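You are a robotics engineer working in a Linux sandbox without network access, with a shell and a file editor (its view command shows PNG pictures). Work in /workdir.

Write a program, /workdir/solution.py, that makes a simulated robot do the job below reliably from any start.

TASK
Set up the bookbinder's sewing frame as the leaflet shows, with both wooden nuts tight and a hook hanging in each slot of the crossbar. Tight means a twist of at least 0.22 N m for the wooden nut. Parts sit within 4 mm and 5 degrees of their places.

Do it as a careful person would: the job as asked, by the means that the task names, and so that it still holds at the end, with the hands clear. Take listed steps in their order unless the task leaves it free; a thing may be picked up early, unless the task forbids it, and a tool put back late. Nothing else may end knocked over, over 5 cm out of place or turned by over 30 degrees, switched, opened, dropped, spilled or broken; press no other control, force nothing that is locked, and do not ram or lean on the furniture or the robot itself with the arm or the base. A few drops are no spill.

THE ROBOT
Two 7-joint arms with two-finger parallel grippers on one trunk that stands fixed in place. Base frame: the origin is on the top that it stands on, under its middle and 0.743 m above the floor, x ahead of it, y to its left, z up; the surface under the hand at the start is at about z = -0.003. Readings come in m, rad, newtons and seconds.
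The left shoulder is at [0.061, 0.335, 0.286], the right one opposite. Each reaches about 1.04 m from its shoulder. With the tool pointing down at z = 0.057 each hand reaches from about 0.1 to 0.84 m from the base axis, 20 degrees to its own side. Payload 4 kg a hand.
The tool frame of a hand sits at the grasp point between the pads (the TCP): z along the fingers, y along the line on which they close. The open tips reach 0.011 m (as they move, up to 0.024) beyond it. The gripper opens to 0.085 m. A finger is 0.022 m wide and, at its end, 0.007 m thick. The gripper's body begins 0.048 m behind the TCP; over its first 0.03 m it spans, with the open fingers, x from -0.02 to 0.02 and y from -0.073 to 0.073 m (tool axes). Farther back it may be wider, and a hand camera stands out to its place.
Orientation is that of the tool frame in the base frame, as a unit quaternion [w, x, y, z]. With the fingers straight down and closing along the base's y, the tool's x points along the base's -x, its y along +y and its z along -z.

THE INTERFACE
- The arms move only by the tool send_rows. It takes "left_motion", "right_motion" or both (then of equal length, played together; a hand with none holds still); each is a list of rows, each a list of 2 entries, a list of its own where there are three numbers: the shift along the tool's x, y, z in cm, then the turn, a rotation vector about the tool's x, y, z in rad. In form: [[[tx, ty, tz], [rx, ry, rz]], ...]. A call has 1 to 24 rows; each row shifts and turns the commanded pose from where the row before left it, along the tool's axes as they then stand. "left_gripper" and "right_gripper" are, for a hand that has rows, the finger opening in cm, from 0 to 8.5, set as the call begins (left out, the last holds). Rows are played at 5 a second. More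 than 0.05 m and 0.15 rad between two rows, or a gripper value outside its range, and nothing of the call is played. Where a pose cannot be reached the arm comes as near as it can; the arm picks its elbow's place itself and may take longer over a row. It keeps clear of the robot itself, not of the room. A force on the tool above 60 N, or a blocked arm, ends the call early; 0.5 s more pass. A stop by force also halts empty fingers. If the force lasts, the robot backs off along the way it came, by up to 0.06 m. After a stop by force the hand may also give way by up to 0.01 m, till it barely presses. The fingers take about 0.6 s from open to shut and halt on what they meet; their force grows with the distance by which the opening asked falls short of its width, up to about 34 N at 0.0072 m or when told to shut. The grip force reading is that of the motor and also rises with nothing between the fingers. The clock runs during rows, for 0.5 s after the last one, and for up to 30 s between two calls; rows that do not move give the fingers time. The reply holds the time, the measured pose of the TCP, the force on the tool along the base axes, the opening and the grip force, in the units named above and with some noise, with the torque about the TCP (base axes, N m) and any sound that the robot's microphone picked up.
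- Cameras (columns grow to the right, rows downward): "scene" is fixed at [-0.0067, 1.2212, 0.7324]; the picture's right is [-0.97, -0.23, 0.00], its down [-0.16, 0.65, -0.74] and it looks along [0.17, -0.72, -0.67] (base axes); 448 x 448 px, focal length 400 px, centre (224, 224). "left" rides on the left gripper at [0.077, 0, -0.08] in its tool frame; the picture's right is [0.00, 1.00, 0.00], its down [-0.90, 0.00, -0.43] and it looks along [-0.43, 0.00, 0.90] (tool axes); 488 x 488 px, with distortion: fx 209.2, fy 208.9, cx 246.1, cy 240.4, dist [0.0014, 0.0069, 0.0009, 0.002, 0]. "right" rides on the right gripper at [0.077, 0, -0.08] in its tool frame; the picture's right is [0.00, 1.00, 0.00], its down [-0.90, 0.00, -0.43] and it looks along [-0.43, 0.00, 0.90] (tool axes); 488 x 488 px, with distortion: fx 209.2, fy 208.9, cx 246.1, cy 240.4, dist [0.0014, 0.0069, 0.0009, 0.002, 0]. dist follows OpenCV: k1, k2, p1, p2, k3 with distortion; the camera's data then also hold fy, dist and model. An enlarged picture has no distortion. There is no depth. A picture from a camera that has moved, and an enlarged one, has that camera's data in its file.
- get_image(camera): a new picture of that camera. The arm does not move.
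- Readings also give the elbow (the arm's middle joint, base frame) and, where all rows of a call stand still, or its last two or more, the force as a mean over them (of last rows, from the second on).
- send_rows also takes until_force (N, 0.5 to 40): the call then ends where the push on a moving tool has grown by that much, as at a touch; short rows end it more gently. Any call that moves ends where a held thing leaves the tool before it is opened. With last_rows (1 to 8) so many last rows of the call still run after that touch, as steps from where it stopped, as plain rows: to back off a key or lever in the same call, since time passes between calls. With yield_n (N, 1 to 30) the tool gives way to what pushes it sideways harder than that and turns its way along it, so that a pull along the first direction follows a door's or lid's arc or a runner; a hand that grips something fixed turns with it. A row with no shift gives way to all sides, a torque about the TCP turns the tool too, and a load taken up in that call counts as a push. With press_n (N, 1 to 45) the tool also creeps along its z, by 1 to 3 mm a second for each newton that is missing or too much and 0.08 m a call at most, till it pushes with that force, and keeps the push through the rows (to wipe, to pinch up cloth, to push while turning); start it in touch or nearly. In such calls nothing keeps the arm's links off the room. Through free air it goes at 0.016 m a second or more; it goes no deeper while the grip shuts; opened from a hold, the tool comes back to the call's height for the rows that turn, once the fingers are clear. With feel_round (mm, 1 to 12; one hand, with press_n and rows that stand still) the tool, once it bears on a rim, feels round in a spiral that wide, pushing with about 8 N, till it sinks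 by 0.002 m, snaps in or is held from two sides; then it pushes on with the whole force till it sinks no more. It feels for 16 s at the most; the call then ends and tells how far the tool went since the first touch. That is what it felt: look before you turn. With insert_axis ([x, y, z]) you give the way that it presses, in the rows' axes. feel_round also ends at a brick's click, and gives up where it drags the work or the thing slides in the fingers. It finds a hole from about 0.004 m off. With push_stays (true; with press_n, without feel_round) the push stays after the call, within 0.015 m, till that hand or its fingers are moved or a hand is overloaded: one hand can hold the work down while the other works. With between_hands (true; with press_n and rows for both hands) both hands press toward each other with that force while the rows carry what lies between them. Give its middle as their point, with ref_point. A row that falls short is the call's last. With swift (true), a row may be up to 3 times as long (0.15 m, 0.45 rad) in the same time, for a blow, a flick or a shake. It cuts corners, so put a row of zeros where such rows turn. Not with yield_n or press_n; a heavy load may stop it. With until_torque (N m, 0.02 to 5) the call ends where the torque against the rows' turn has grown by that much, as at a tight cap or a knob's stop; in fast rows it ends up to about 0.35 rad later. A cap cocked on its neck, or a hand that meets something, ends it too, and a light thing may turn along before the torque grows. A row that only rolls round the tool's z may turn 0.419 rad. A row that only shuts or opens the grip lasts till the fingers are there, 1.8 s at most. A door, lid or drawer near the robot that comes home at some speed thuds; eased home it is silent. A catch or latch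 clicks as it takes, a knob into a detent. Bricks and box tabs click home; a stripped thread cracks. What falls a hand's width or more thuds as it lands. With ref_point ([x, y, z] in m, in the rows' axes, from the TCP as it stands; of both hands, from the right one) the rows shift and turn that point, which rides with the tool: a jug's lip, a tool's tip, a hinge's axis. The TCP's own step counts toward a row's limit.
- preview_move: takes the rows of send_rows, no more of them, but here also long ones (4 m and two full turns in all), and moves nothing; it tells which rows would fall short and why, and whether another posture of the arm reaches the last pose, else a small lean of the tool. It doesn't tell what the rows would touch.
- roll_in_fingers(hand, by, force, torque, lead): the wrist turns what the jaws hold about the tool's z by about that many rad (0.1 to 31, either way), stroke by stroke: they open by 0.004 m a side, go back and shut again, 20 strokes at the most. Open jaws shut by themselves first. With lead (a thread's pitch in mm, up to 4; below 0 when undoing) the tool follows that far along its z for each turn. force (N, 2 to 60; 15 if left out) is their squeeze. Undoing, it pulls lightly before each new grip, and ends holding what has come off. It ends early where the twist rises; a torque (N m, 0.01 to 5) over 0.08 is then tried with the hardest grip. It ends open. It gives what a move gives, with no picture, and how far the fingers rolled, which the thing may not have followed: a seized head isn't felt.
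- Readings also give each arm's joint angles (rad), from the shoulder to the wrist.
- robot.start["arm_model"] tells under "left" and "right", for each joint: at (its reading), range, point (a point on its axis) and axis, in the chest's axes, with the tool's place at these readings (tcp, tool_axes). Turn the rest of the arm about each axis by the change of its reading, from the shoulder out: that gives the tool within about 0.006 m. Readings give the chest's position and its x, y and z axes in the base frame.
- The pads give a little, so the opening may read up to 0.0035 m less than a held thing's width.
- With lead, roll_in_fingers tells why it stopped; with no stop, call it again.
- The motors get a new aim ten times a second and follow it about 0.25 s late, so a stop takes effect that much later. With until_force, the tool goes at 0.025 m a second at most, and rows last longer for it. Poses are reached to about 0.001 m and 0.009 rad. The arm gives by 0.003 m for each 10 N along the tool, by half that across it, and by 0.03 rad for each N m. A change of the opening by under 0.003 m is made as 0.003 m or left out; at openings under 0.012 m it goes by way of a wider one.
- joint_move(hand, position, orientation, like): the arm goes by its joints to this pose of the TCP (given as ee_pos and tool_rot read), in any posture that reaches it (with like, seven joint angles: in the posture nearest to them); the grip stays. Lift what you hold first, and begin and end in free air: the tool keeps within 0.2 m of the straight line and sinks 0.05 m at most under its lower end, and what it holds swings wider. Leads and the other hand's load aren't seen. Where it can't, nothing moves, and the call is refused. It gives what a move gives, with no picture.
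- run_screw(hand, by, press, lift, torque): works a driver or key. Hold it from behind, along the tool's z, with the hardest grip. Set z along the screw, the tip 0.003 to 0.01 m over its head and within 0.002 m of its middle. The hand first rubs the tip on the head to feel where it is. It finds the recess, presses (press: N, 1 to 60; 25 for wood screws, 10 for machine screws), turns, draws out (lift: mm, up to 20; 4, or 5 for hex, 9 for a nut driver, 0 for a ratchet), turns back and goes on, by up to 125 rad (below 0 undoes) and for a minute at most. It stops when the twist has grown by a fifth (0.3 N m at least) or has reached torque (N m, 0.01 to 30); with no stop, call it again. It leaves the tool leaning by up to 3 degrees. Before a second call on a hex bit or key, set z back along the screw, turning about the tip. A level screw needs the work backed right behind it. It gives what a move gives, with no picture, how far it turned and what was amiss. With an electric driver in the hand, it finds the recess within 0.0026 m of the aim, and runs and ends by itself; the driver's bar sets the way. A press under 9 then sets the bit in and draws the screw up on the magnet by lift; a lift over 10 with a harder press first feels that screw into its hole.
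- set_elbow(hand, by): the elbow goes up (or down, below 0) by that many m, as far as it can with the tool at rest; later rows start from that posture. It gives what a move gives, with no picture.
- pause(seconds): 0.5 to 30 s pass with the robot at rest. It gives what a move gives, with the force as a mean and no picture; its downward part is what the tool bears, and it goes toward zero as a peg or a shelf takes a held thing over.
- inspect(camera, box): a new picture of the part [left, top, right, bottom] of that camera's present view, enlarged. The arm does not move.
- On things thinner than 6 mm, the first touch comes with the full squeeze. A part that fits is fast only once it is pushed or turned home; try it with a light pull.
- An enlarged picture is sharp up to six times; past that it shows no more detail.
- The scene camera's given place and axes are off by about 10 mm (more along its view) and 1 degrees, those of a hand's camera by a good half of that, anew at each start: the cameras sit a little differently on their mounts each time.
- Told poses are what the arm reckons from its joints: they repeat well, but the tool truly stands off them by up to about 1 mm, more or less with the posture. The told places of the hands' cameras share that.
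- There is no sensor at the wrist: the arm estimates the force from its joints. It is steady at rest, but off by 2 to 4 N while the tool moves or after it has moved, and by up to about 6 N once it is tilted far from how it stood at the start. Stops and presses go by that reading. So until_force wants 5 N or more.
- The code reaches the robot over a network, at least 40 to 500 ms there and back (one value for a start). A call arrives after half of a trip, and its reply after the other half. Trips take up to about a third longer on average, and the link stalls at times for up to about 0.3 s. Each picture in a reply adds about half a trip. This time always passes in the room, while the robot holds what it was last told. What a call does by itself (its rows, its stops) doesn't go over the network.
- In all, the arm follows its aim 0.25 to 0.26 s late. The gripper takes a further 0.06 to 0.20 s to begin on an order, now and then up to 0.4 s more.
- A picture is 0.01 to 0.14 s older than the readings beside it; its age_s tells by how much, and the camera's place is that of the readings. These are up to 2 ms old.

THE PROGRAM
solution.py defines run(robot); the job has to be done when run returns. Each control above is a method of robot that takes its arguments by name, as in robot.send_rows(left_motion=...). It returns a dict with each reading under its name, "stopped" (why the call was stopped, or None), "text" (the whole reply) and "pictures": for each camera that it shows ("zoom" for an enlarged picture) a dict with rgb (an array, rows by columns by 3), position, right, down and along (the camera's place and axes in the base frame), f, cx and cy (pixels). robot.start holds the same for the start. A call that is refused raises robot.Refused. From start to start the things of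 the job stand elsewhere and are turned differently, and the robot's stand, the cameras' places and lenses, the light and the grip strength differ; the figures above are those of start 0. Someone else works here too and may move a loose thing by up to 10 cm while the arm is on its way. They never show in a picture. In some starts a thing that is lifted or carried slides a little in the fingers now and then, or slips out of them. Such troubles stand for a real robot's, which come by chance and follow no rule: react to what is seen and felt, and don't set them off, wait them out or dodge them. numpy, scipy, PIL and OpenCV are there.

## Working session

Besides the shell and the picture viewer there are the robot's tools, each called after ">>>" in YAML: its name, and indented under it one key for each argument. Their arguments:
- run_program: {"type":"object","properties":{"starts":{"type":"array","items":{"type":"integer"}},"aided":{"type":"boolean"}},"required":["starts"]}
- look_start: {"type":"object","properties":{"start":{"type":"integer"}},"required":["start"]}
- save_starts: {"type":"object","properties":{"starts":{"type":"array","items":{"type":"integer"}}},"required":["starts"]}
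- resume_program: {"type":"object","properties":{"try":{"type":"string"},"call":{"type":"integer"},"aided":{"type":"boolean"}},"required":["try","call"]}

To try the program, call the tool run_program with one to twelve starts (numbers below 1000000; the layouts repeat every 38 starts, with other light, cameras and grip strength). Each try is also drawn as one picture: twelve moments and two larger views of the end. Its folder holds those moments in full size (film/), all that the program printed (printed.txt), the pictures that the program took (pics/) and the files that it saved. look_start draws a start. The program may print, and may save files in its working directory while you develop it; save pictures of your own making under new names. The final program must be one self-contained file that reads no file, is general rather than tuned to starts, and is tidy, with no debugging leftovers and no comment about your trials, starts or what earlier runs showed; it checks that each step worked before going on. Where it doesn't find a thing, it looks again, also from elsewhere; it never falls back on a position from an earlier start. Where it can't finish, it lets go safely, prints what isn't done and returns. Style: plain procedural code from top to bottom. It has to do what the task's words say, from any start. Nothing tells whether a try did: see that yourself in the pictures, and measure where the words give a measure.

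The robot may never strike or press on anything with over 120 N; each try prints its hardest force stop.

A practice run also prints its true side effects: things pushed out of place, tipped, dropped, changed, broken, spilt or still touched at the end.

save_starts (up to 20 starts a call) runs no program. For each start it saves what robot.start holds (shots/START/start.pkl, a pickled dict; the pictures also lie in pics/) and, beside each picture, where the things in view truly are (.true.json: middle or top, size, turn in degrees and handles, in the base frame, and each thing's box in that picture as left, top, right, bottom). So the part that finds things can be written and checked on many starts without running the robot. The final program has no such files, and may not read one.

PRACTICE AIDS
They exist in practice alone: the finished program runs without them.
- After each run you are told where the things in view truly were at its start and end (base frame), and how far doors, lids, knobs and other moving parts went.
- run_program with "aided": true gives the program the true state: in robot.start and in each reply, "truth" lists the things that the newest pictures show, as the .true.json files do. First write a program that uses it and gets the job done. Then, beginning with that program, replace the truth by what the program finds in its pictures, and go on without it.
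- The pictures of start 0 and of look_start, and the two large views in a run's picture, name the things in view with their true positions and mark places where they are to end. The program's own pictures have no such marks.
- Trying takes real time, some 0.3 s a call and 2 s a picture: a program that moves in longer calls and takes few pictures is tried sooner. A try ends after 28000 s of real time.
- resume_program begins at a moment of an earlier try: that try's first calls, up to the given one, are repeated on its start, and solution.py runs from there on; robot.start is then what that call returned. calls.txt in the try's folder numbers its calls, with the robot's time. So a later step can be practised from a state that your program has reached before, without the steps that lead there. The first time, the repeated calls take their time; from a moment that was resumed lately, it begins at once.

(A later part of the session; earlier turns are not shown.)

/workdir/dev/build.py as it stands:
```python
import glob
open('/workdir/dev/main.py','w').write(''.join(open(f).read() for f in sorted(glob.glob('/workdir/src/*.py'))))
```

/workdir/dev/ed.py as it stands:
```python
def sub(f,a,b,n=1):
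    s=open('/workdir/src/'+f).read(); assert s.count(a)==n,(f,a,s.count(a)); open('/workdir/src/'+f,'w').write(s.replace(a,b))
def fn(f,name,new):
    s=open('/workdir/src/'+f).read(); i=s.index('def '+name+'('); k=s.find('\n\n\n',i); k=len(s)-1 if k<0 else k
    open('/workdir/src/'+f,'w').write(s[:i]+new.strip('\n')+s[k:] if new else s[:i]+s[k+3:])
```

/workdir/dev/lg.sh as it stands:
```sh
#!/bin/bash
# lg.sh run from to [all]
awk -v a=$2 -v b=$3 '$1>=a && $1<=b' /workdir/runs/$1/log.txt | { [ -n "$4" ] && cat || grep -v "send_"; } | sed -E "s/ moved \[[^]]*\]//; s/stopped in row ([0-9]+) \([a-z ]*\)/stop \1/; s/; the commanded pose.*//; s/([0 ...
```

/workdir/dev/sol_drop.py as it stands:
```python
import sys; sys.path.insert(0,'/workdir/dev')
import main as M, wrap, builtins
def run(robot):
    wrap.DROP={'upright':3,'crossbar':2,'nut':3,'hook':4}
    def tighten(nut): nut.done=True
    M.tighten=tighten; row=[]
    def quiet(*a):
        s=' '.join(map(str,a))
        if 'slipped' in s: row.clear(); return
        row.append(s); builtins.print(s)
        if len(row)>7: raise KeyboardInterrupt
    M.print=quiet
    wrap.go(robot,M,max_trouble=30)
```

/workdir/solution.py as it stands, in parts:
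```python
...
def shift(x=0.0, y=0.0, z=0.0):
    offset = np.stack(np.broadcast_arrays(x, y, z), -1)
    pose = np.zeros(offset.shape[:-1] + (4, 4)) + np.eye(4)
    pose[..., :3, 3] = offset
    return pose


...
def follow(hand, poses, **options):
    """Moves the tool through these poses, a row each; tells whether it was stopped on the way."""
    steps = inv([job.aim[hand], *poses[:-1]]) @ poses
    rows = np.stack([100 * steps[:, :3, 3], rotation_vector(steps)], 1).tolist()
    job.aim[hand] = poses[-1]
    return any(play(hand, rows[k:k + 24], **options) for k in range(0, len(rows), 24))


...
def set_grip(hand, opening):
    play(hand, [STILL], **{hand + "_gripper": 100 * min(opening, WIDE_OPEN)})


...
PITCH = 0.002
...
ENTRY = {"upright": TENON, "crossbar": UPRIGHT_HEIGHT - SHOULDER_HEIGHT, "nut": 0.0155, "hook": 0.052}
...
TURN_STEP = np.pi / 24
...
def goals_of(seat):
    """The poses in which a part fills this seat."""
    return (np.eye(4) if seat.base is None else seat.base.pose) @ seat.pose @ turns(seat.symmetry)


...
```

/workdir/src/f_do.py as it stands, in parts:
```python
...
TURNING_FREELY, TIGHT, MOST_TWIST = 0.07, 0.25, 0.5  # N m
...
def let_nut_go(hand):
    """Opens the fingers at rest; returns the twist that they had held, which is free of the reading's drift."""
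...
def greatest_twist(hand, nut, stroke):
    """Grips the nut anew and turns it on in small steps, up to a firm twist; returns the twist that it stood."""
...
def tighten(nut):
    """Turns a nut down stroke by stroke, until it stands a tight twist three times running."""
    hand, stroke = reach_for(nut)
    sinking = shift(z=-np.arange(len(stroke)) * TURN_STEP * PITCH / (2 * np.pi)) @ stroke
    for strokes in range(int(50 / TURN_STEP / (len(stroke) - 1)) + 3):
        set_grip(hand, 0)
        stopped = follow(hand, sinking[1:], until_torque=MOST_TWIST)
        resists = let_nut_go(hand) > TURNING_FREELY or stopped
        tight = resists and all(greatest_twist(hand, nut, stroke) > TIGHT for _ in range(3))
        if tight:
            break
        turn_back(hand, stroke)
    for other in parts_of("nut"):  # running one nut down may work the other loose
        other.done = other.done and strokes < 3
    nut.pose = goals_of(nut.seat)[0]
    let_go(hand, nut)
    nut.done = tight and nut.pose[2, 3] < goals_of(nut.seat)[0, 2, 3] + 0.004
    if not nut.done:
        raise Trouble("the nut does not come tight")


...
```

>>> run_program:
  starts: [186,187,188,189,190,191,192,193,194,195,196,197]
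  aided: false

```text
start 186: the program ran to its end; ended at 1315 s after 840 calls; force stops 0; side effects: none; picture: runs/048_start186/film.png
truly, at the start (base frame, m): sewing frame bed middle [0.512, 0.336, 0.013], turned -134.0 degrees; frame upright middle [0.854, 0.468, 0.099], turned 128.0 degrees; frame upright middle [0.69, 0.667, 0.099], turned 150.0 degrees; crossbar middle [0.674, 0.474, 0.006], turned -40.0 degrees; tape hook middle [0.332, 0.106, 0.051], turned -145.0 degrees; tape hook middle [0.288, 0.076, 0.051], turned -145.0 degrees; tape hook middle [0.245, 0.045, 0.051], turned -145.0 degrees; wooden nut middle [0.405, 0.566, 0.009], turned 115.0 degrees; wooden nut middle [0.539, 0.633, 0.009], turned 66.0 degrees; hook stand middle [0.288, 0.076, 0.033], turned -145.0 degrees; leaflet middle [0.641, 0.079, 0.137], turned -133.0 degrees; letter o type middle [0.206, -0.047, 0.014], turned -133.0 degrees; letter a type middle [0.169, -0.013, 0.014], turned -133.0 degrees; letter p type middle [0.176, -0.08, 0.014], turned -133.0 degrees; letter e type middle [0.139, -0.045, 0.014], turned -133.0 degrees; letter r type middle [0.145, -0.113, 0.014], turned -133.0 degrees
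truly, at the end (base frame, m): sewing frame bed middle [0.512, 0.336, 0.013], turned -134.0 degrees; frame upright middle [0.457, 0.208, 0.107], turned 136.0 degrees; frame upright middle [0.638, 0.397, 0.107], turned 136.0 degrees; crossbar middle [0.547, 0.302, 0.185], turned 47.0 degrees; tape hook middle [0.588, 0.347, 0.176], turned -132.0 degrees; tape hook middle [0.546, 0.302, 0.176], turned -133.0 degrees; tape hook middle [0.504, 0.257, 0.176], turned -132.0 degrees; wooden nut middle [0.457, 0.208, 0.207], turned 3.0 degrees; wooden nut middle [0.638, 0.397, 0.207], turned 43.0 degrees; leaflet middle [0.182, -0.489, 0.137], turned -133.0 degrees

start 187: the program ran to its end; ended at 1371 s after 848 calls; force stops 0; side effects: none; picture: runs/048_start187/film.png
truly, at the start (base frame, m): sewing frame bed middle [0.293, -0.149, 0.008], turned 65.0 degrees; frame upright middle [0.353, 0.376, 0.091], turned -123.0 degrees; frame upright middle [0.095, 0.23, 0.091], turned 86.0 degrees; crossbar middle [0.268, 0.089, 0.002], turned -5.0 degrees; tape hook middle [0.374, -0.414, 0.045], turned -84.0 degrees; tape hook middle [0.379, -0.464, 0.045], turned -84.0 degrees; tape hook middle [0.385, -0.515, 0.045], turned -84.0 degrees; wooden nut middle [0.192, 0.374, 0.004], turned 4.0 degrees; wooden nut middle [0.454, 0.117, 0.004], turned -14.0 degrees; leaflet middle [0.641, -0.075, 0.136], turned -83.0 degrees; letter o type middle [0.39, -0.604, 0.01], turned -85.0 degrees; hook stand middle [0.379, -0.464, 0.028], turned -84.0 degrees; letter p type middle [0.393, -0.648, 0.01], turned -85.0 degrees; letter r type middle [0.397, -0.692, 0.01], turned -85.0 degrees; letter a type middle [0.34, -0.608, 0.01], turned -85.0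 degrees; letter e type middle [0.343, -0.652, 0.01], turned -85.0 degrees
truly, at the end (base frame, m): sewing frame bed middle [0.293, -0.149, 0.008], turned 65.0 degrees; frame upright middle [0.199, -0.243, 0.098], turned -116.0 degrees; frame upright middle [0.303, -0.016, 0.098], turned 65.0 degrees; crossbar middle [0.251, -0.129, 0.172], turned 66.0 degrees; tape hook middle [0.274, -0.076, 0.163], turned 65.0 degrees; tape hook middle [0.227, -0.182, 0.163], turned 67.0 degrees; tape hook middle [0.251, -0.129, 0.163], turned 66.0 degrees; wooden nut middle [0.199, -0.243, 0.193], turned 107.0 degrees; wooden nut middle [0.303, -0.016, 0.193], turned -13.0 degrees; book middle [0.589, 0.319, 0.029], turned -84.0 degrees
Trouble: the fingers met something on their way to the crossbar
Trouble: the crossbar is not where it was

start 188: the program ran to its end; ended at 1702 s after 1085 calls; force stops 0; side effects: none; picture: runs/048_start188/film.png
truly, at the start (base frame, m): sewing frame bed middle [0.41, 0.456, 0.015], turned -13.0 degrees; frame upright middle [0.545, 0.665, 0.103], turned 142.0 degrees; frame upright middle [0.599, 0.694, 0.103], turned 1.0 degrees; crossbar middle [0.63, 0.329, 0.008], turned -131.0 degrees; tape hook middle [0.267, 0.124, 0.054], turned -160.0 degrees; tape hook middle [0.216, 0.105, 0.054], turned -160.0 degrees; tape hook middle [0.164, 0.086, 0.054], turned -160.0 degrees; wooden nut middle [0.584, 0.601, 0.01], turned 163.0 degrees; wooden nut middle [0.78, 0.349, 0.01], turned -171.0 degrees; hook stand middle [0.216, 0.105, 0.036], turned -160.0 degrees; leaflet middle [0.626, 0.079, 0.127], turned -121.0 degrees; upright stand middle [0.664, 0.577, 0.033], turned -131.0 degrees; letter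 o type middle [0.154, -0.066, 0.016], turned -131.0 degrees; letter a type middle [0.114, -0.031, 0.016], turned -131.0 degrees; letter p type middle [0.123, -0.102, 0.016], turned -131.0 degrees
truly, at the end (base frame, m): sewing frame bed middle [0.41, 0.456, 0.015], turned -13.0 degrees; frame upright middle [0.29, 0.534, 0.111], turned -104.0 degrees; frame upright middle [0.552, 0.475, 0.111], turned -14.0 degrees; crossbar middle [0.421, 0.504, 0.191], turned 168.0 degrees; tape hook middle [0.482, 0.491, 0.181], turned -12.0 degrees; tape hook middle [0.36, 0.517, 0.181], turned -14.0 degrees; tape hook middle [0.421, 0.504, 0.181], turned -13.0 degrees; wooden nut middle [0.552, 0.475, 0.213], turned -107.0 degrees; wooden nut middle [0.29, 0.534, 0.213], turned -79.0 degrees
Trouble: the hook slipped out of the fingers
Trouble: the hook slipped out of the fingers

start 189: the program ran to its end; ended at 1444 s after 844 calls; force stops 0; side effects: none; picture: runs/048_start189/film.png
truly, at the start (base frame, m): sewing frame bed middle [0.287, -0.115, 0.01], turned -11.0 degrees; frame upright middle [0.453, 0.277, 0.105], turned -18.0 degrees; frame upright middle [0.187, 0.273, 0.105], turned -107.0 degrees; crossbar middle [0.383, 0.159, 0.002], turned 0.0 degrees; tape hook middle [0.219, -0.319, 0.052], turned -79.0 degrees; tape hook middle [0.23, -0.377, 0.052], turned -79.0 degrees; tape hook middle [0.241, -0.434, 0.052], turned -79.0 degrees; wooden nut middle [0.294, 0.065, 0.005], turned 161.0 degrees; wooden nut middle [0.243, 0.356, 0.005], turned 45.0 degrees; hook stand middle [0.23, -0.377, 0.032], turned -79.0 degrees; leaflet middle [0.644, -0.109, 0.126], turned -81.0 degrees; letter o type middle [0.373,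 -0.537, 0.01], turned -89.0 degrees; letter a type middle [0.318, -0.538, 0.01], turned -89.0 degrees; upright stand middle [0.328, 0.28, 0.009], turned -89.0 degrees; letter p type middle [0.374, -0.586, 0.01], turned -89.0 degrees; letter e type middle [0.319, -0.587, 0.01], turned -89.0 degrees
truly, at the end (base frame, m): sewing frame bed middle [0.287, -0.115, 0.01], turned -11.0 degrees; frame upright middle [0.155, -0.035, 0.113], turned -12.0 degrees; frame upright middle [0.438, -0.089, 0.113], turned -102.0 degrees; crossbar middle [0.296, -0.062, 0.198], turned -10.0 degrees; tape hook middle [0.23, -0.049, 0.188], turned -12.0 degrees; tape hook middle [0.297, -0.063, 0.188], turned -9.0 degrees; tape hook middle [0.363, -0.075, 0.188], turned -10.0 degrees; wooden nut middle [0.438, -0.089, 0.222], turned -38.0 degrees; wooden nut middle [0.155, -0.035, 0.222], turned 137.0 degrees; book middle [0.632, 0.361, 0.026], turned -88.0 degrees

start 190: the program ran to its end; ended at 1353 s after 854 calls; force stops 0; side effects: none; picture: runs/048_start190/film.png
truly, at the start (base frame, m): sewing frame bed middle [0.341, 0.372, 0.014], turned 169.0 degrees; frame upright middle [0.312, 0.546, 0.102], turned 53.0 degrees; frame upright middle [0.069, 0.58, 0.102], turned 114.0 degrees; crossbar middle [0.37, 0.646, 0.007], turned -4.0 degrees; tape hook middle [0.181, 0.187, 0.053], turned -103.0 degrees; tape hook middle [0.169, 0.134, 0.053], turned -103.0 degrees; tape hook middle [0.156, 0.081, 0.053], turned -103.0 degrees; wooden nut middle [0.194, 0.774, 0.009], turned 150.0 degrees; wooden nut middle [0.185, 0.897, 0.009], turned 32.0 degrees; letter o type middle [0.339, -0.04, 0.014], turned -93.0 degrees; letter a type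 middle [0.289, -0.037, 0.014], turned -93.0 degrees; letter p type middle [0.337, -0.085, 0.014], turned -93.0 degrees; letter e type middle [0.286, -0.082, 0.014], turned -93.0 degrees; letter r type middle [0.334, -0.129, 0.014], turned -93.0 degrees; letter g type middle [0.284, -0.126, 0.014], turned -93.0 degrees; type case middle [0.309, -0.128, 0.003], turned -93.0 degrees
truly, at the end (base frame, m): sewing frame bed middle [0.341, 0.372, 0.014], turned 169.0 degrees; frame upright middle [0.2, 0.348, 0.11], turned -12.0 degrees; frame upright middle [0.463, 0.298, 0.11], turned 79.0 degrees; crossbar middle [0.331, 0.323, 0.189], turned -11.0 degrees; tape hook middle [0.27, 0.334, 0.18], turned 170.0 degrees; tape hook middle [0.33, 0.322, 0.18], turned 170.0 degrees; tape hook middle [0.394, 0.311, 0.18], turned 167.0 degrees; wooden nut middle [0.463, 0.298, 0.211], turned 88.0 degrees; wooden nut middle [0.2, 0.348, 0.211], turned 176.0 degrees; leaflet middle [0.603, -0.395, 0.135], turned -93.0 degrees; letter y type middle [0.329, -0.218, 0.014], turned -93.0 degrees
Trouble: the nut is not between the fingers
Trouble: the nut is not where it was

start 191: the program ran to its end; ended at 1606 s after 932 calls; force stops 0; side effects: none; picture: runs/048_start191/film.png
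truly, at the start (base frame, m): sewing frame bed middle [0.446, 0.291, 0.016], turned -90.0 degrees; frame upright middle [0.506, 0.59, 0.108], turned 124.0 degrees; frame upright middle [0.483, 0.702, 0.108], turned -6.0 degrees; crossbar middle [0.379, 0.528, 0.009], turned -5.0 degrees; tape hook middle [0.141, 0.079, 0.057], turned -77.0 degrees; tape hook middle [0.154, 0.023, 0.057], turned -77.0 degrees; tape hook middle [0.168, -0.032, 0.057], turned -77.0 degrees; wooden nut middle [0.215, 0.299, 0.011], turned -47.0 degrees; wooden nut middle [0.298, 0.812, 0.011], turned 15.0 degrees; upright stand middle [0.387, 0.655, 0.015], turned -95.0 degrees; book middle [0.698, 0.705, 0.035], turned -94.0 degrees; book middle [0.698, 0.705, 0.011], turned -98.0 degrees; hook stand middle [0.154, 0.023, 0.038], turned -77.0 degrees; letter o type middle [0.347, -0.173, 0.015], turned -95.0 degrees; letter a type middle [0.298, -0.169, 0.015], turned -95.0 degrees; leaflet middle [0.706, 0.297, 0.138], turned -95.0 degrees
truly, at the end (base frame, m): sewing frame bed middle [0.446, 0.291, 0.016], turned -90.0 degrees; frame upright middle [0.497, 0.152, 0.116], turned 89.0 degrees; frame upright middle [0.498, 0.431, 0.116], turned -1.0 degrees; crossbar middle [0.498, 0.291, 0.199], turned -90.0 degrees; tape hook middle [0.499, 0.354, 0.189], turned -90.0 degrees; tape hook middle [0.498, 0.292, 0.189], turned -91.0 degrees; tape hook middle [0.498, 0.224, 0.189], turned -90.0 degrees; wooden nut middle [0.497, 0.152, 0.222], turned -131.0 degrees; wooden nut middle [0.498, 0.431, 0.222], turned -138.0 degrees; letter r type middle [0.339, -0.26, 0.015], turned -95.0 degrees; letter p type middle [0.343, -0.216, 0.015], turned -95.0 degrees; leaflet middle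 [0.601, -0.533, 0.138], turned -95.0 degrees; letter t type middle [0.335, -0.303, 0.015], turned -95.0 degrees; letter o type middle [0.347, -0.173, 0.015], turned -95.0 degrees; letter y type middle [0.332, -0.346, 0.015], turned -95.0 degrees
Trouble: the nut slipped out of the fingers
Trouble: the nut is not where it was

start 192: the program ran to its end; ended at 1455 s after 944 calls; force stops 0; side effects: none; picture: runs/048_start192/film.png
truly, at the start (base frame, m): sewing frame bed middle [0.36, 0.453, 0.014], turned 147.0 degrees; frame upright middle [0.552, 0.66, 0.106], turned -45.0 degrees; frame upright middle [0.768, 0.562, 0.106], turned 57.0 degrees; crossbar middle [0.613, 0.526, 0.007], turned -38.0 degrees; tape hook middle [0.25, 0.183, 0.055], turned -103.0 degrees; tape hook middle [0.237, 0.127, 0.055], turned -103.0 degrees; tape hook middle [0.224, 0.071, 0.055], turned -103.0 degrees; wooden nut middle [0.746, 0.744, 0.009], turned -145.0 degrees; wooden nut middle [0.629, 0.403, 0.009], turned 153.0 degrees; hook stand middle [0.237, 0.127, 0.036], turned -103.0 degrees; leaflet middle [0.609, 0.131, 0.123], turned -128.0 degrees; letter o type middle [0.178, -0.023, 0.014], turned -128.0 degrees; letter a type middle [0.138, 0.009, 0.014], turned -128.0 degrees; letter p type middle [0.15, -0.058, 0.014], turned -128.0 degrees; upright stand middle [0.668, 0.643, 0.033], turned -128.0 degrees; letter e type middle [0.111, -0.026, 0.014], turned -128.0 degrees
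truly, at the end (base frame, m): sewing frame bed middle [0.36, 0.453, 0.014], turned 147.0 degrees; frame upright middle [0.45, 0.334, 0.115], turned -34.0 degrees; frame upright middle [0.214, 0.485, 0.115], turned 56.0 degrees; crossbar middle [0.332, 0.411, 0.198], turned -32.0 degrees; tape hook middle [0.385, 0.376, 0.188], turned 147.0 degrees; tape hook middle [0.33, 0.41, 0.188], turned 148.0 degrees; tape hook middle [0.277, 0.446, 0.188], turned 147.0 degrees; wooden nut middle [0.45, 0.334, 0.221], turned 137.0 degrees; wooden nut middle [0.214, 0.485, 0.221], turned 121.0 degrees
Trouble: the nut does not come tight

start 193: the program ran to its end; ended at 1369 s after 834 calls; force stops 0; side effects: none; picture: runs/048_start193/film.png
truly, at the start (base frame, m): sewing frame bed middle [0.291, 0.439, 0.01], turned 144.0 degrees; frame upright middle [0.583, 0.812, 0.099], turned 61.0 degrees; frame upright middle [0.503, 0.701, 0.099], turned 110.0 degrees; crossbar middle [0.442, 0.65, 0.003], turned 137.0 degrees; tape hook middle [0.19, 0.254, 0.05], turned -125.0 degrees; tape hook middle [0.159, 0.209, 0.05], turned -125.0 degrees; tape hook middle [0.128, 0.163, 0.05], turned -125.0 degrees; wooden nut middle [0.781, 0.594, 0.005], turned 162.0 degrees; wooden nut middle [0.658, 0.373, 0.005], turned -162.0 degrees; letter o type middle [0.181, -0.017, 0.012], turned -129.0 degrees; upright stand middle [0.673, 0.637, 0.009], turned -129.0 degrees; letter a type middle [0.139, 0.018, 0.012], turned -129.0 degrees; hook stand middle [0.159, 0.209, 0.031], turned -125.0 degrees; letter p type middle [0.15, -0.055, 0.012], turned -129.0 degrees; letter e type middle [0.108, -0.02, 0.012], turned -129.0 degrees; letter r type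 middle [0.12, -0.093, 0.012], turned -129.0 degrees
truly, at the end (base frame, m): sewing frame bed middle [0.29, 0.439, 0.01], turned 144.0 degrees; frame upright middle [0.152, 0.479, 0.107], turned 143.0 degrees; frame upright middle [0.37, 0.318, 0.107], turned 143.0 degrees; crossbar middle [0.261, 0.398, 0.187], turned 144.0 degrees; tape hook middle [0.21, 0.434, 0.178], turned 142.0 degrees; tape hook middle [0.26, 0.398, 0.178], turned 144.0 degrees; tape hook middle [0.311, 0.36, 0.178], turned 144.0 degrees; wooden nut middle [0.152, 0.479, 0.21], turned 2.0 degrees; wooden nut middle [0.37, 0.318, 0.21], turned 46.0 degrees
Trouble: the crossbar slipped out of the fingers

start 194: the program ran to its end; ended at 1392 s after 794 calls; force stops 0; side effects: none; picture: runs/048_start194/film.png
truly, at the start (base frame, m): sewing frame bed middle [0.451, 0.342, 0.015], turned 133.0 degrees; frame upright middle [0.463, 0.722, 0.11], turned 68.0 degrees; frame upright middle [0.571, 0.758, 0.11], turned -169.0 degrees; crossbar middle [0.782, 0.538, 0.007], turned 51.0 degrees; tape hook middle [0.255, 0.205, 0.057], turned -122.0 degrees; tape hook middle [0.224, 0.155, 0.057], turned -122.0 degrees; tape hook middle [0.193, 0.104, 0.057], turned -122.0 degrees; wooden nut middle [0.412, 0.606, 0.01], turned -13.0 degrees; wooden nut middle [0.601, 0.622, 0.01], turned 80.0 degrees; leaflet middle [0.649, 0.044, 0.136], turned -135.0 degrees; hook stand middle [0.224, 0.155, 0.037], turned -122.0 degrees; letter o type middle [0.18, -0.05, 0.013], turned -131.0 degrees; letter a type middle [0.142, -0.017, 0.013], turned -131.0 degrees; letter p type middle [0.151, -0.084, 0.013], turned -131.0 degrees; upright stand middle [0.7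, 0.592, 0.014], turned -131.0 degrees; letter e type middle [0.113, -0.051, 0.013], turned -131.0 degrees
truly, at the end (base frame, m): sewing frame bed middle [0.451, 0.342, 0.015], turned 133.0 degrees; frame upright middle [0.511, 0.199, 0.119], turned 43.0 degrees; frame upright middle [0.313, 0.411, 0.119], turned -137.0 degrees; crossbar middle [0.412, 0.305, 0.205], turned 133.0 degrees; tape hook middle [0.459, 0.256, 0.194], turned 131.0 degrees; tape hook middle [0.413, 0.304, 0.194], turned 132.0 degrees; tape hook middle [0.367, 0.353, 0.194], turned 135.0 degrees; wooden nut middle [0.511, 0.199, 0.229], turned 63.0 degrees; wooden nut middle [0.313, 0.411, 0.229], turned 145.0 degrees

start 195: the program ran to its end; ended at 1513 s after 842 calls; force stops 0; side effects: none; picture: runs/048_start195/film.png
truly, at the start (base frame, m): sewing frame bed middle [0.351, 0.447, 0.009], turned 65.0 degrees; frame upright middle [0.734, 0.511, 0.1], turned -15.0 degrees; frame upright middle [0.779, 0.706, 0.1], turned -133.0 degrees; crossbar middle [0.595, 0.531, 0.002], turned -38.0 degrees; tape hook middle [0.182, 0.227, 0.049], turned -120.0 degrees; tape hook middle [0.154, 0.178, 0.049], turned -120.0 degrees; tape hook middle [0.125, 0.129, 0.049], turned -120.0 degrees; wooden nut middle [0.471, 0.748, 0.004], turned 161.0 degrees; wooden nut middle [0.591, 0.716, 0.004], turned 99.0 degrees; leaflet middle [0.576, 0.185, 0.128], turned -113.0 degrees; upright stand middle [0.649, 0.648, 0.008], turned -128.0 degrees; letter o type middle [0.161, -0.021, 0.008], turned -128.0 degrees; hook stand middle [0.154, 0.178, 0.03], turned -120.0 degrees; letter a type middle [0.122, 0.01, 0.008], turned -128.0 degrees; letter p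 type middle [0.134, -0.055, 0.008], turned -128.0 degrees; letter e type middle [0.095, -0.024, 0.008], turned -128.0 degrees
truly, at the end (base frame, m): sewing frame bed middle [0.351, 0.447, 0.009], turned 65.0 degrees; frame upright middle [0.245, 0.343, 0.109], turned -116.0 degrees; frame upright middle [0.364, 0.595, 0.109], turned -116.0 degrees; crossbar middle [0.305, 0.469, 0.191], turned -115.0 degrees; tape hook middle [0.277, 0.412, 0.181], turned 65.0 degrees; tape hook middle [0.333, 0.528, 0.181], turned 66.0 degrees; tape hook middle [0.305, 0.469, 0.181], turned 65.0 degrees; wooden nut middle [0.364, 0.595, 0.214], turned -41.0 degrees; wooden nut middle [0.245, 0.343, 0.214], turned -150.0 degrees

start 196: the program ran to its end; ended at 1435 s after 887 calls; force stops 0; side effects: none; picture: runs/048_start196/film.png
truly, at the start (base frame, m): sewing frame bed middle [0.33, 0.311, 0.013], turned -23.0 degrees; frame upright middle [0.397, 0.657, 0.105], turned -24.0 degrees; frame upright middle [0.144, 0.656, 0.105], turned -117.0 degrees; crossbar middle [0.37, 0.519, 0.006], turned 4.0 degrees; tape hook middle [0.23, 0.089, 0.054], turned -85.0 degrees; tape hook middle [0.235, 0.032, 0.054], turned -85.0 degrees; tape hook middle [0.239, -0.025, 0.054], turned -85.0 degrees; wooden nut middle [0.403, 0.84, 0.008], turned 123.0 degrees; wooden nut middle [0.155, 0.827, 0.008], turned -72.0 degrees; upright stand middle [0.328, 0.682, 0.012], turned -90.0 degrees; hook stand middle [0.235, 0.032, 0.035], turned -85.0 degrees; book middle [0.633, 0.756, 0.033], turned -89.0 degrees; letter o type middle [0.354, -0.141, 0.013], turned -90.0 degrees; letter a type middle [0.302, -0.141, 0.013], turned -90.0 degrees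; book middle [0.633, 0.756, 0.008], turned -93.0 degrees; letter p type middle [0.354, -0.187, 0.013], turned -90.0 degrees
truly, at the end (base frame, m): sewing frame bed middle [0.33, 0.311, 0.013], turned -23.0 degrees; frame upright middle [0.479, 0.305, 0.113], turned -114.0 degrees; frame upright middle [0.221, 0.413, 0.113], turned -114.0 degrees; crossbar middle [0.35, 0.359, 0.196], turned -23.0 degrees; tape hook middle [0.411, 0.334, 0.187], turned -22.0 degrees; tape hook middle [0.289, 0.385, 0.187], turned -24.0 degrees; tape hook middle [0.349, 0.36, 0.187], turned -23.0 degrees; wooden nut middle [0.479, 0.305, 0.22], turned -7.0 degrees; wooden nut middle [0.221, 0.413, 0.22], turned 166.0 degrees; letter y type middle [0.353, -0.326, 0.013], turned -90.0 degrees; letter t type middle [0.353, -0.28, 0.013], turned -90.0 degrees; letter l type middle [0.3, -0.326, 0.013], turned -90.0 degrees; letter h type middle [0.301, -0.28, 0.013], turned -90.0 degrees; letter r type middle [0.353, -0.234, 0.013], turned -90.0 degrees; letter g type middle [0.301, -0.233, 0.013], turned -90.0 degrees; type case middle [0.327, -0.233, 0.001], turned -90.0 degrees
Trouble: the upright slipped out of the fingers

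start 197: the program ran to its end; ended at 1404 s after 959 calls; force stops 0; side effects: none; picture: runs/048_start197/film.png
truly, at the start (base frame, m): sewing frame bed middle [0.302, 0.244, 0.016], turned 0.0 degrees; frame upright middle [0.018, 0.714, 0.112], turned -153.0 degrees; frame upright middle [0.352, 0.416, 0.112], turned 3.0 degrees; crossbar middle [0.149, 0.512, 0.008], turned 6.0 degrees; tape hook middle [0.141, 0.041, 0.058], turned -84.0 degrees; tape hook middle [0.147, -0.018, 0.058], turned -84.0 degrees; tape hook middle [0.153, -0.078, 0.058], turned -84.0 degrees; wooden nut middle [0.139, 0.764, 0.011], turned 165.0 degrees; wooden nut middle [0.455, 0.483, 0.011], turned -10.0 degrees; leaflet middle [0.602, -0.521, 0.127], turned -91.0 degrees; letter y type middle [0.32, -0.353, 0.014], turned -91.0 degrees; letter t type middle [0.321, -0.31, 0.014], turned -91.0 degrees; letter r type middle [0.322, -0.266, 0.014], turned -91.0 degrees; letter p type middle [0.323, -0.223, 0.014], turned -91.0 degrees; type case middle [0.297, -0.266, 0.003], turned -91.0 degrees; letter l type middle [0.271, -0.352, 0.014], turned -91.0 degrees
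truly, at the end (base frame, m): sewing frame bed middle [0.302, 0.244, 0.016], turned 0.0 degrees; frame upright middle [0.448, 0.298, 0.12], turned 179.0 degrees; frame upright middle [0.156, 0.298, 0.12], turned -1.0 degrees; crossbar middle [0.303, 0.298, 0.207], turned 0.0 degrees; tape hook middle [0.37, 0.298, 0.197], turned 1.0 degrees; tape hook middle [0.236, 0.298, 0.197], turned 0.0 degrees; tape hook middle [0.303, 0.298, 0.197], turned 0.0 degrees; wooden nut middle [0.156, 0.298, 0.231], turned -169.0 degrees; wooden nut middle [0.448, 0.298, 0.231], turned -138.0 degrees
```

```bash
cd /workdir; ls runs/048_start192 | head; cat runs/048_start192/printed.txt; cmp solution.py dev/main.py && echo same; df -h . | tail -1; du -sh runs
```

```text
calls.txt
film
film.png
pics
printed.txt
solution.py
Trouble: the nut does not come tight
same
/dev/vda        252G   15G   67G  19% /
14G	runs
```

View /workdir/runs/048_start192/film.png

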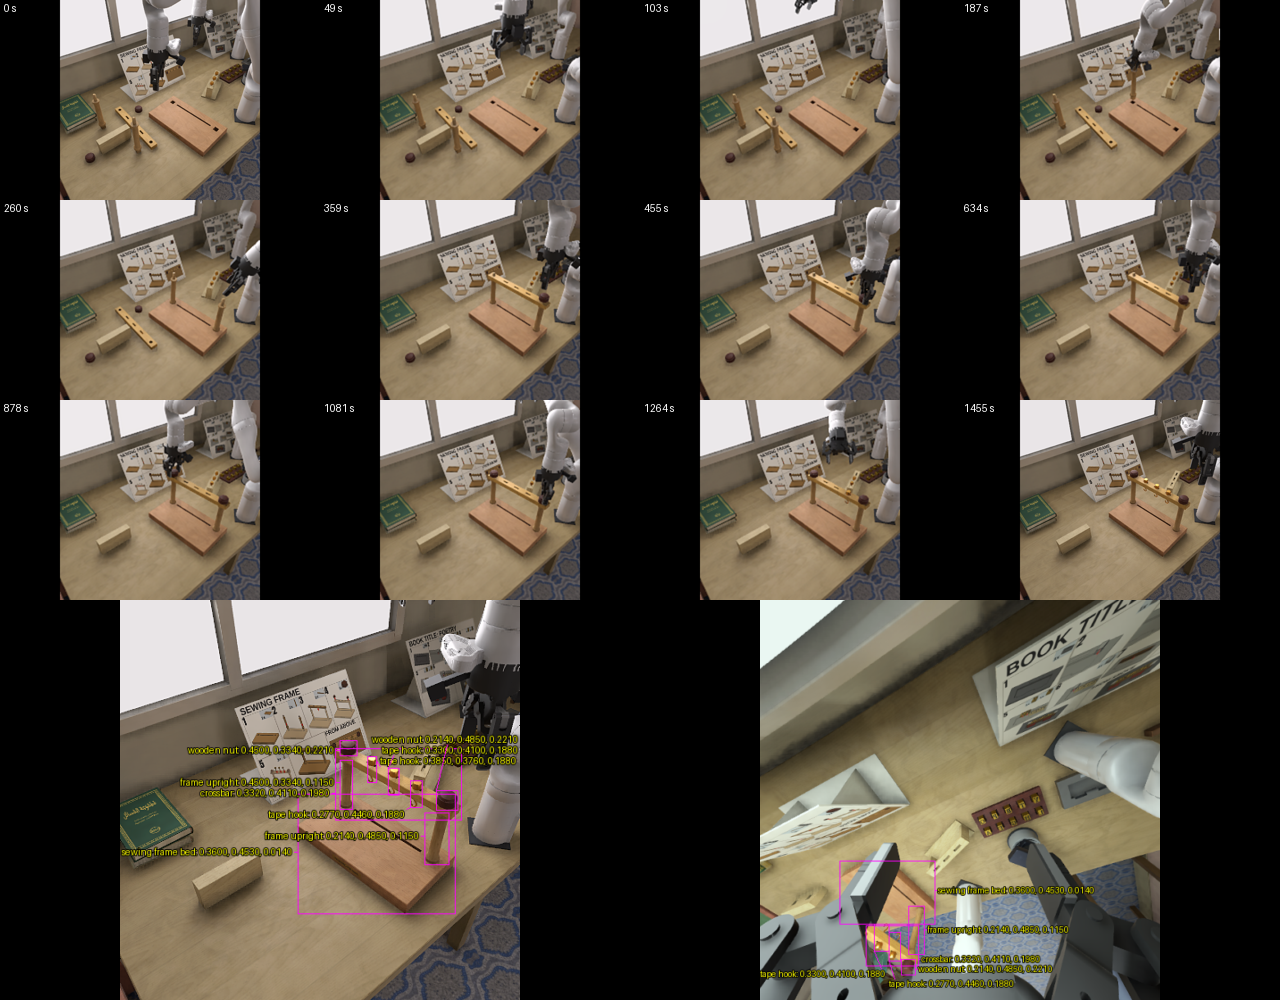

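```bash
cd /workdir; cp dev/main.py dev/good_048.py; awk '{k=$4; if(k!=p){if(p!="")printf "%s x%d @%s; ", p,n,t; n=0; t=$2} n++; p=k} END{print p,n}' runs/048_start192/calls.txt | grep -oE "send_rows x[0-9]{2,} @[0-9.]+" | tr '\n' ';'; cat dev/sol_wrap.py; cp dev/sol_wrap.py solution.py
```

```text
send_rows x10 @186.8;send_rows x10 @243.7;send_rows x10 @295.2;send_rows x10 @344.6;send_rows x94 @370.4;send_rows x61 @648.0;send_rows x10 @763.6;send_rows x115 @796.5;send_rows x67 @1032.9;send_rows x10 @1192.2;send_rows x10 @1323.2;send_rows x10 @1410.2;import sys; sys.path.insert(0,'/workdir/dev')
import main as M, wrap
def run(robot): wrap.go(robot,M,max_trouble=10)
```

>>> run_program:
  starts: [192]
  aided: true

```text
start 192: the program ran to its end; ended at 1496 s after 939 calls; force stops 0; side effects: none; picture: runs/049_start192/film.png
truly, at the start (base frame, m): sewing frame bed middle [0.36, 0.453, 0.014], turned 147.0 degrees; frame upright middle [0.552, 0.66, 0.106], turned -45.0 degrees; frame upright middle [0.768, 0.562, 0.106], turned 57.0 degrees; crossbar middle [0.613, 0.526, 0.007], turned -38.0 degrees; tape hook middle [0.25, 0.183, 0.055], turned -103.0 degrees; tape hook middle [0.237, 0.127, 0.055], turned -103.0 degrees; tape hook middle [0.224, 0.071, 0.055], turned -103.0 degrees; wooden nut middle [0.746, 0.744, 0.009], turned -145.0 degrees; wooden nut middle [0.629, 0.403, 0.009], turned 153.0 degrees; hook stand middle [0.237, 0.127, 0.036], turned -103.0 degrees; leaflet middle [0.609, 0.131, 0.123], turned -128.0 degrees; letter o type middle [0.178, -0.023, 0.014], turned -128.0 degrees; letter a type middle [0.138, 0.009, 0.014], turned -128.0 degrees; letter p type middle [0.15, -0.058, 0.014], turned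 -128.0 degrees; upright stand middle [0.668, 0.643, 0.033], turned -128.0 degrees; letter e type middle [0.111, -0.026, 0.014], turned -128.0 degrees
truly, at the end (base frame, m): sewing frame bed middle [0.36, 0.453, 0.014], turned 147.0 degrees; frame upright middle [0.45, 0.334, 0.115], turned -34.0 degrees; frame upright middle [0.214, 0.485, 0.115], turned 57.0 degrees; crossbar middle [0.332, 0.41, 0.198], turned -33.0 degrees; tape hook middle [0.332, 0.411, 0.188], turned 146.0 degrees; tape hook middle [0.278, 0.445, 0.188], turned 146.0 degrees; tape hook middle [0.387, 0.375, 0.188], turned 147.0 degrees; wooden nut middle [0.45, 0.334, 0.221], turned 134.0 degrees; wooden nut middle [0.214, 0.485, 0.221], turned 123.0 degrees
Trouble: the nut does not come tight
```

```bash
cd /workdir; dev/lg.sh 049_start192 340 1150 | sed -E 's/< let_nut_go/L/; s/< greatest_twist/G/' | awk '{ if ($2=="L"||$2=="G"||$2=="NUT") {$1=""; printf "%s;", $0} else print "\n"$0 }' | cut -c1-1500
```

```text
 343.7 held nut sup 0.75 at [213. 485. 287.] err [ 0.3 -0.6 -0.4] yaw 0.2 tilt 0.1/0

 343.7 base crossbar sup 0.90 at [333. 409. 197.] err [ 0.7 -1.5 -0.6] yaw 0.4 tilt 0.0/0

 351.9 < lower short 11.4
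 NUT 0 153 57 0.232;
 361.7 rest nut sup 0.72 at [213. 485. 232.] err [-0.7 -0.4 -0.5] yaw 0.2 tilt 0.0/0

 361.7 > tighten nut

 361.7 > reach_for nut

 361.7 < plan_turning left tilt -0 n 40

 368.6 rest nut sup 0.73 at [213. 484. 232.] err [-0.5 -0.5 0.2] yaw 0.2 tilt 0.0/0
 NUT 0 -27 56 0.232; NUT 0 -139 56 0.232; L 0.22; NUT 0 -142 56 0.231; NUT 0 -146 56 0.231; NUT 0 -149 56 0.231; NUT 0 -153 56 0.231; NUT 0 -156 56 0.231; NUT 0 -160 56 0.231; NUT 0 -163 56 0.231; NUT 0 -167 56 0.231; NUT 0 -170 56 0.231; NUT 0 -174 56 0.231; NUT 0 -177 56 0.231; NUT 0 180 56 0.231; NUT 0 176 56 0.231; L 0.02; G -0.01; NUT 0 177 57 0.231; NUT 0 -3 56 0.23; NUT 0 -116 56 0.231; L -0.02; NUT 0 64 57 0.229; NUT 0 -48 57 0.229; NUT 0 -47 57 0.228; L 0.03; NUT 0 133 56 0.227; NUT 0 20 56 0.227; L 0.01; NUT 0 -159 56 0.226; NUT 0 89 56 0.226; NUT 0 90 58 0.225; L 0.02; NUT 0 -91 56 0.224; NUT 0 157 56 0.224; L -0.03; NUT 0 -24 56 0.223; NUT 0 -136 56 0.222; NUT 0 -137 57 0.221; L 0.06; NUT 0 123 56 0.221; L -0.11; NUT 0 122 56 0.221; NUT 0 123 57 0.221; L 0.03; NUT 0 122 56 0.221; NUT 0 123 57 0.221; L -0.01; NUT 0 122 56 0.221; NUT 0 123 57 0.221; L -0.15; NUT 0 122 56 0.221; NUT 0 123 57 0.221; L -0.08;
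 633.9 rest nut sup 0.71 at [213. 485. 221.] err [-0.5 -0.4 -0.3] yaw 0.4 tilt 0.0/0

 633.9 !! tighten the nut does not come tight state 0

 637.4 > tighten nut

 637.4 > reach_for nut

 637.4 < plan_turning left tilt -0 n 40

 643.3 rest nut sup 0.73 at [213. 484. 221.] err [-0.8 -0.5 -0.1] yaw 0.4 tilt 0.0/0
 NUT 0 122 57 0.221; L 0.16; L 0.59; G 0.60; L 0.14; G 0.35; NUT 0 121 56 0.221; NUT 0 122 56 0.221; L 0.27; G 0.32;
 720.5 rest nut sup 0.70 at [213. 485. 221.] err [-0.6 -0.4 -0.3] yaw 0.4 tilt 0.0/0

 720.5 > pick_up nut nut

 732.2 rest nut sup 0.65 at [745. 744. 9.] err [-1. 0.5 -0. ] yaw 0.1 tilt 0.0/0

 738.6 rest nut sup 0.62 at [745. 744. 9.] err [-0.9 0.2 -0. ] yaw 0.1 tilt 0.0/0

 743.0 < pick_up left tilt 17

 743.0 > put_down left nut

 753.0 held nut sup 0.59 at [449. 335. 287.] err [-0.8 0.2 -1.3] yaw 0.3 tilt 0.7/0

 753.0 base crossbar sup 0.86 at [332. 409. 197.] err [-0.1 -0.3 -0.6] yaw 0.2 tilt 0.0/0
 NUT 0 123 57 0.221;
 761.6 < lower short 11.0
 NUT 1 166 -32 0.233;
 772.1 rest nut sup 0.61 at [450. 334. 232.] err [-0.1 0.3 -0.8] yaw -0.0 tilt 0.0/0

 772.1 > tighten nut

 772.1 > reach_for nut

 772.1 < plan_turning left tilt -0 n 40

 786.0 rest nut sup 0.70 at [450. 334. 232.] err [ 0. -0.4 -1.2] yaw -0.0 tilt 0.0/0
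 NUT 1 -15 -33 0.232; NUT 1 -127 -34 0.233; L 0.01; NUT 1 53 -33 0.23; NUT 1 -60 -33 0.231; L -0.14; NUT 1 120 -33 0.229; NUT 1 8 -34 0.229; L -0.03; NUT 1 9 -33 0.228; NUT 1 -169 -33 0.228; NUT 1 79 -33 0.228; NUT 1 80 -32 0.226; L 0.03; NUT 1 -100 -33 0.226; NUT 1 147 -33 0.226; L -0.01; NUT 1 -33 -33 0.226; NUT 1 -145 -34 0.225; L -0.01; NUT 1 42 -33 0.223; NUT 1 -71 -34 0.223; L 0.07; NUT 1 135 -34 0.221; L 0.03; L -0.08; L -0.04; L -0.03; L 0.09; NUT 1 134 -34 0.221; L 0.24; G 0.43; L 0.20; G 0.29; L 0.07; G 0.37;
1086.7 rest nut sup 0.67 at [449. 334. 220.] err [-0.9 0.1 -1.1] yaw 0.2 tilt 0.0/0

1086.7 > tighten nut

1086.7 > reach_for nut

1086.7 < plan_turning left tilt -0 n 40

1095.2 rest nut sup 0.73 at [213. 485. 221.] err [-0.8 -0. -0. ] yaw 0.2 tilt 0.0/0
 L 0.03; L 0.28; G 0.36; L 0.24; G 0.39;
```

```bash
cd /workdir/dev; cat > e_tmp.py <<'EOF'
from ed import *
sub('f_do.py','''    sinking = shift(z=-np.arange(len(stroke)) * TURN_STEP * PITCH / (2 * np.pi)) @ stroke
    for strokes in range(int(50 / TURN_STEP / (len(stroke) - 1)) + 3):
        set_grip(hand, 0)
        stopped = follow(hand, sinking[1:], until_torque=MOST_TWIST)
        resists = let_nut_go(hand) > TURNING_FREELY or stopped
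        tight = resists and all(greatest_twist(hand, nut, stroke) > TIGHT for _ in range(3))
''','''    depths = np.arange(len(stroke)) * TURN_STEP * PITCH / (2 * np.pi)
    strokes_due = (nut.pose - goals_of(nut.seat)[0])[2, 3] / depths[-1]
    for strokes in range(1, int(ENTRY["nut"] / depths[-1]) + 4):
        set_grip(hand, 0)
        stopped = follow(hand, shift(z=-depths[1:]) @ stroke[1:], until_torque=MOST_TWIST)
        may_be_down = let_nut_go(hand) > TURNING_FREELY or stopped or strokes > strokes_due
        tight = may_be_down and all(greatest_twist(hand, nut, stroke) > TIGHT for _ in range(3))
''')
sub('f_do.py','other.done and strokes < 3','other.done and strokes <= 3')
EOF
python e_tmp.py; python build.py; sed -n '/^def tighten/,/^def set_true/p' ../src/f_do.py; cat tw.sh; cp sol_drop.py ../solution.py
```

```text
def tighten(nut):
    """Turns a nut down stroke by stroke, until it stands a tight twist three times running."""
    hand, stroke = reach_for(nut)
    depths = np.arange(len(stroke)) * TURN_STEP * PITCH / (2 * np.pi)
    strokes_due = (nut.pose - goals_of(nut.seat)[0])[2, 3] / depths[-1]
    for strokes in range(1, int(ENTRY["nut"] / depths[-1]) + 4):
        set_grip(hand, 0)
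        stopped = follow(hand, shift(z=-depths[1:]) @ stroke[1:], until_torque=MOST_TWIST)
        may_be_down = let_nut_go(hand) > TURNING_FREELY or stopped or strokes > strokes_due
        tight = may_be_down and all(greatest_twist(hand, nut, stroke) > TIGHT for _ in range(3))
        if tight:
            break
        turn_back(hand, stroke)
    for other in parts_of("nut"):  # running one nut down may work the other loose
        other.done = other.done and strokes <= 3
    nut.pose = goals_of(nut.seat)[0]
    let_go(hand, nut)
    nut.done = tight and nut.pose[2, 3] < goals_of(nut.seat)[0, 2, 3] + 0.004
    if not nut.done:
        raise Trouble("the nut does not come tight")


def set_true(hook):
#!/bin/bash
cd /workdir; for d in "$@"; do [ -f $d/log.txt ] && awk -v d=$(basename $d) 'BEGIN{printf "\n%s",substr(d,10)} /> tighten/{on=1; printf " | "} on&&/plan_turning/{printf "n%s: ",$NF} on&&/until_torque/&&/stopped in row/{match($0,/row [0-9]+/); printf "S%s ", substr($0,RSTART+4,RLENGTH-4)} /NUT/{y[$3]=$4} on&&/greatest_twist/{printf "%s ",$4} on&&/rest nut/{if(on++==2) printf "(%s %s)",y[0],y[1]} /> pick_up/{on=0} END{printf " end (%s %s)",y[0],y[1]}' $d/log.txt; done | grep -v '^$'
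```

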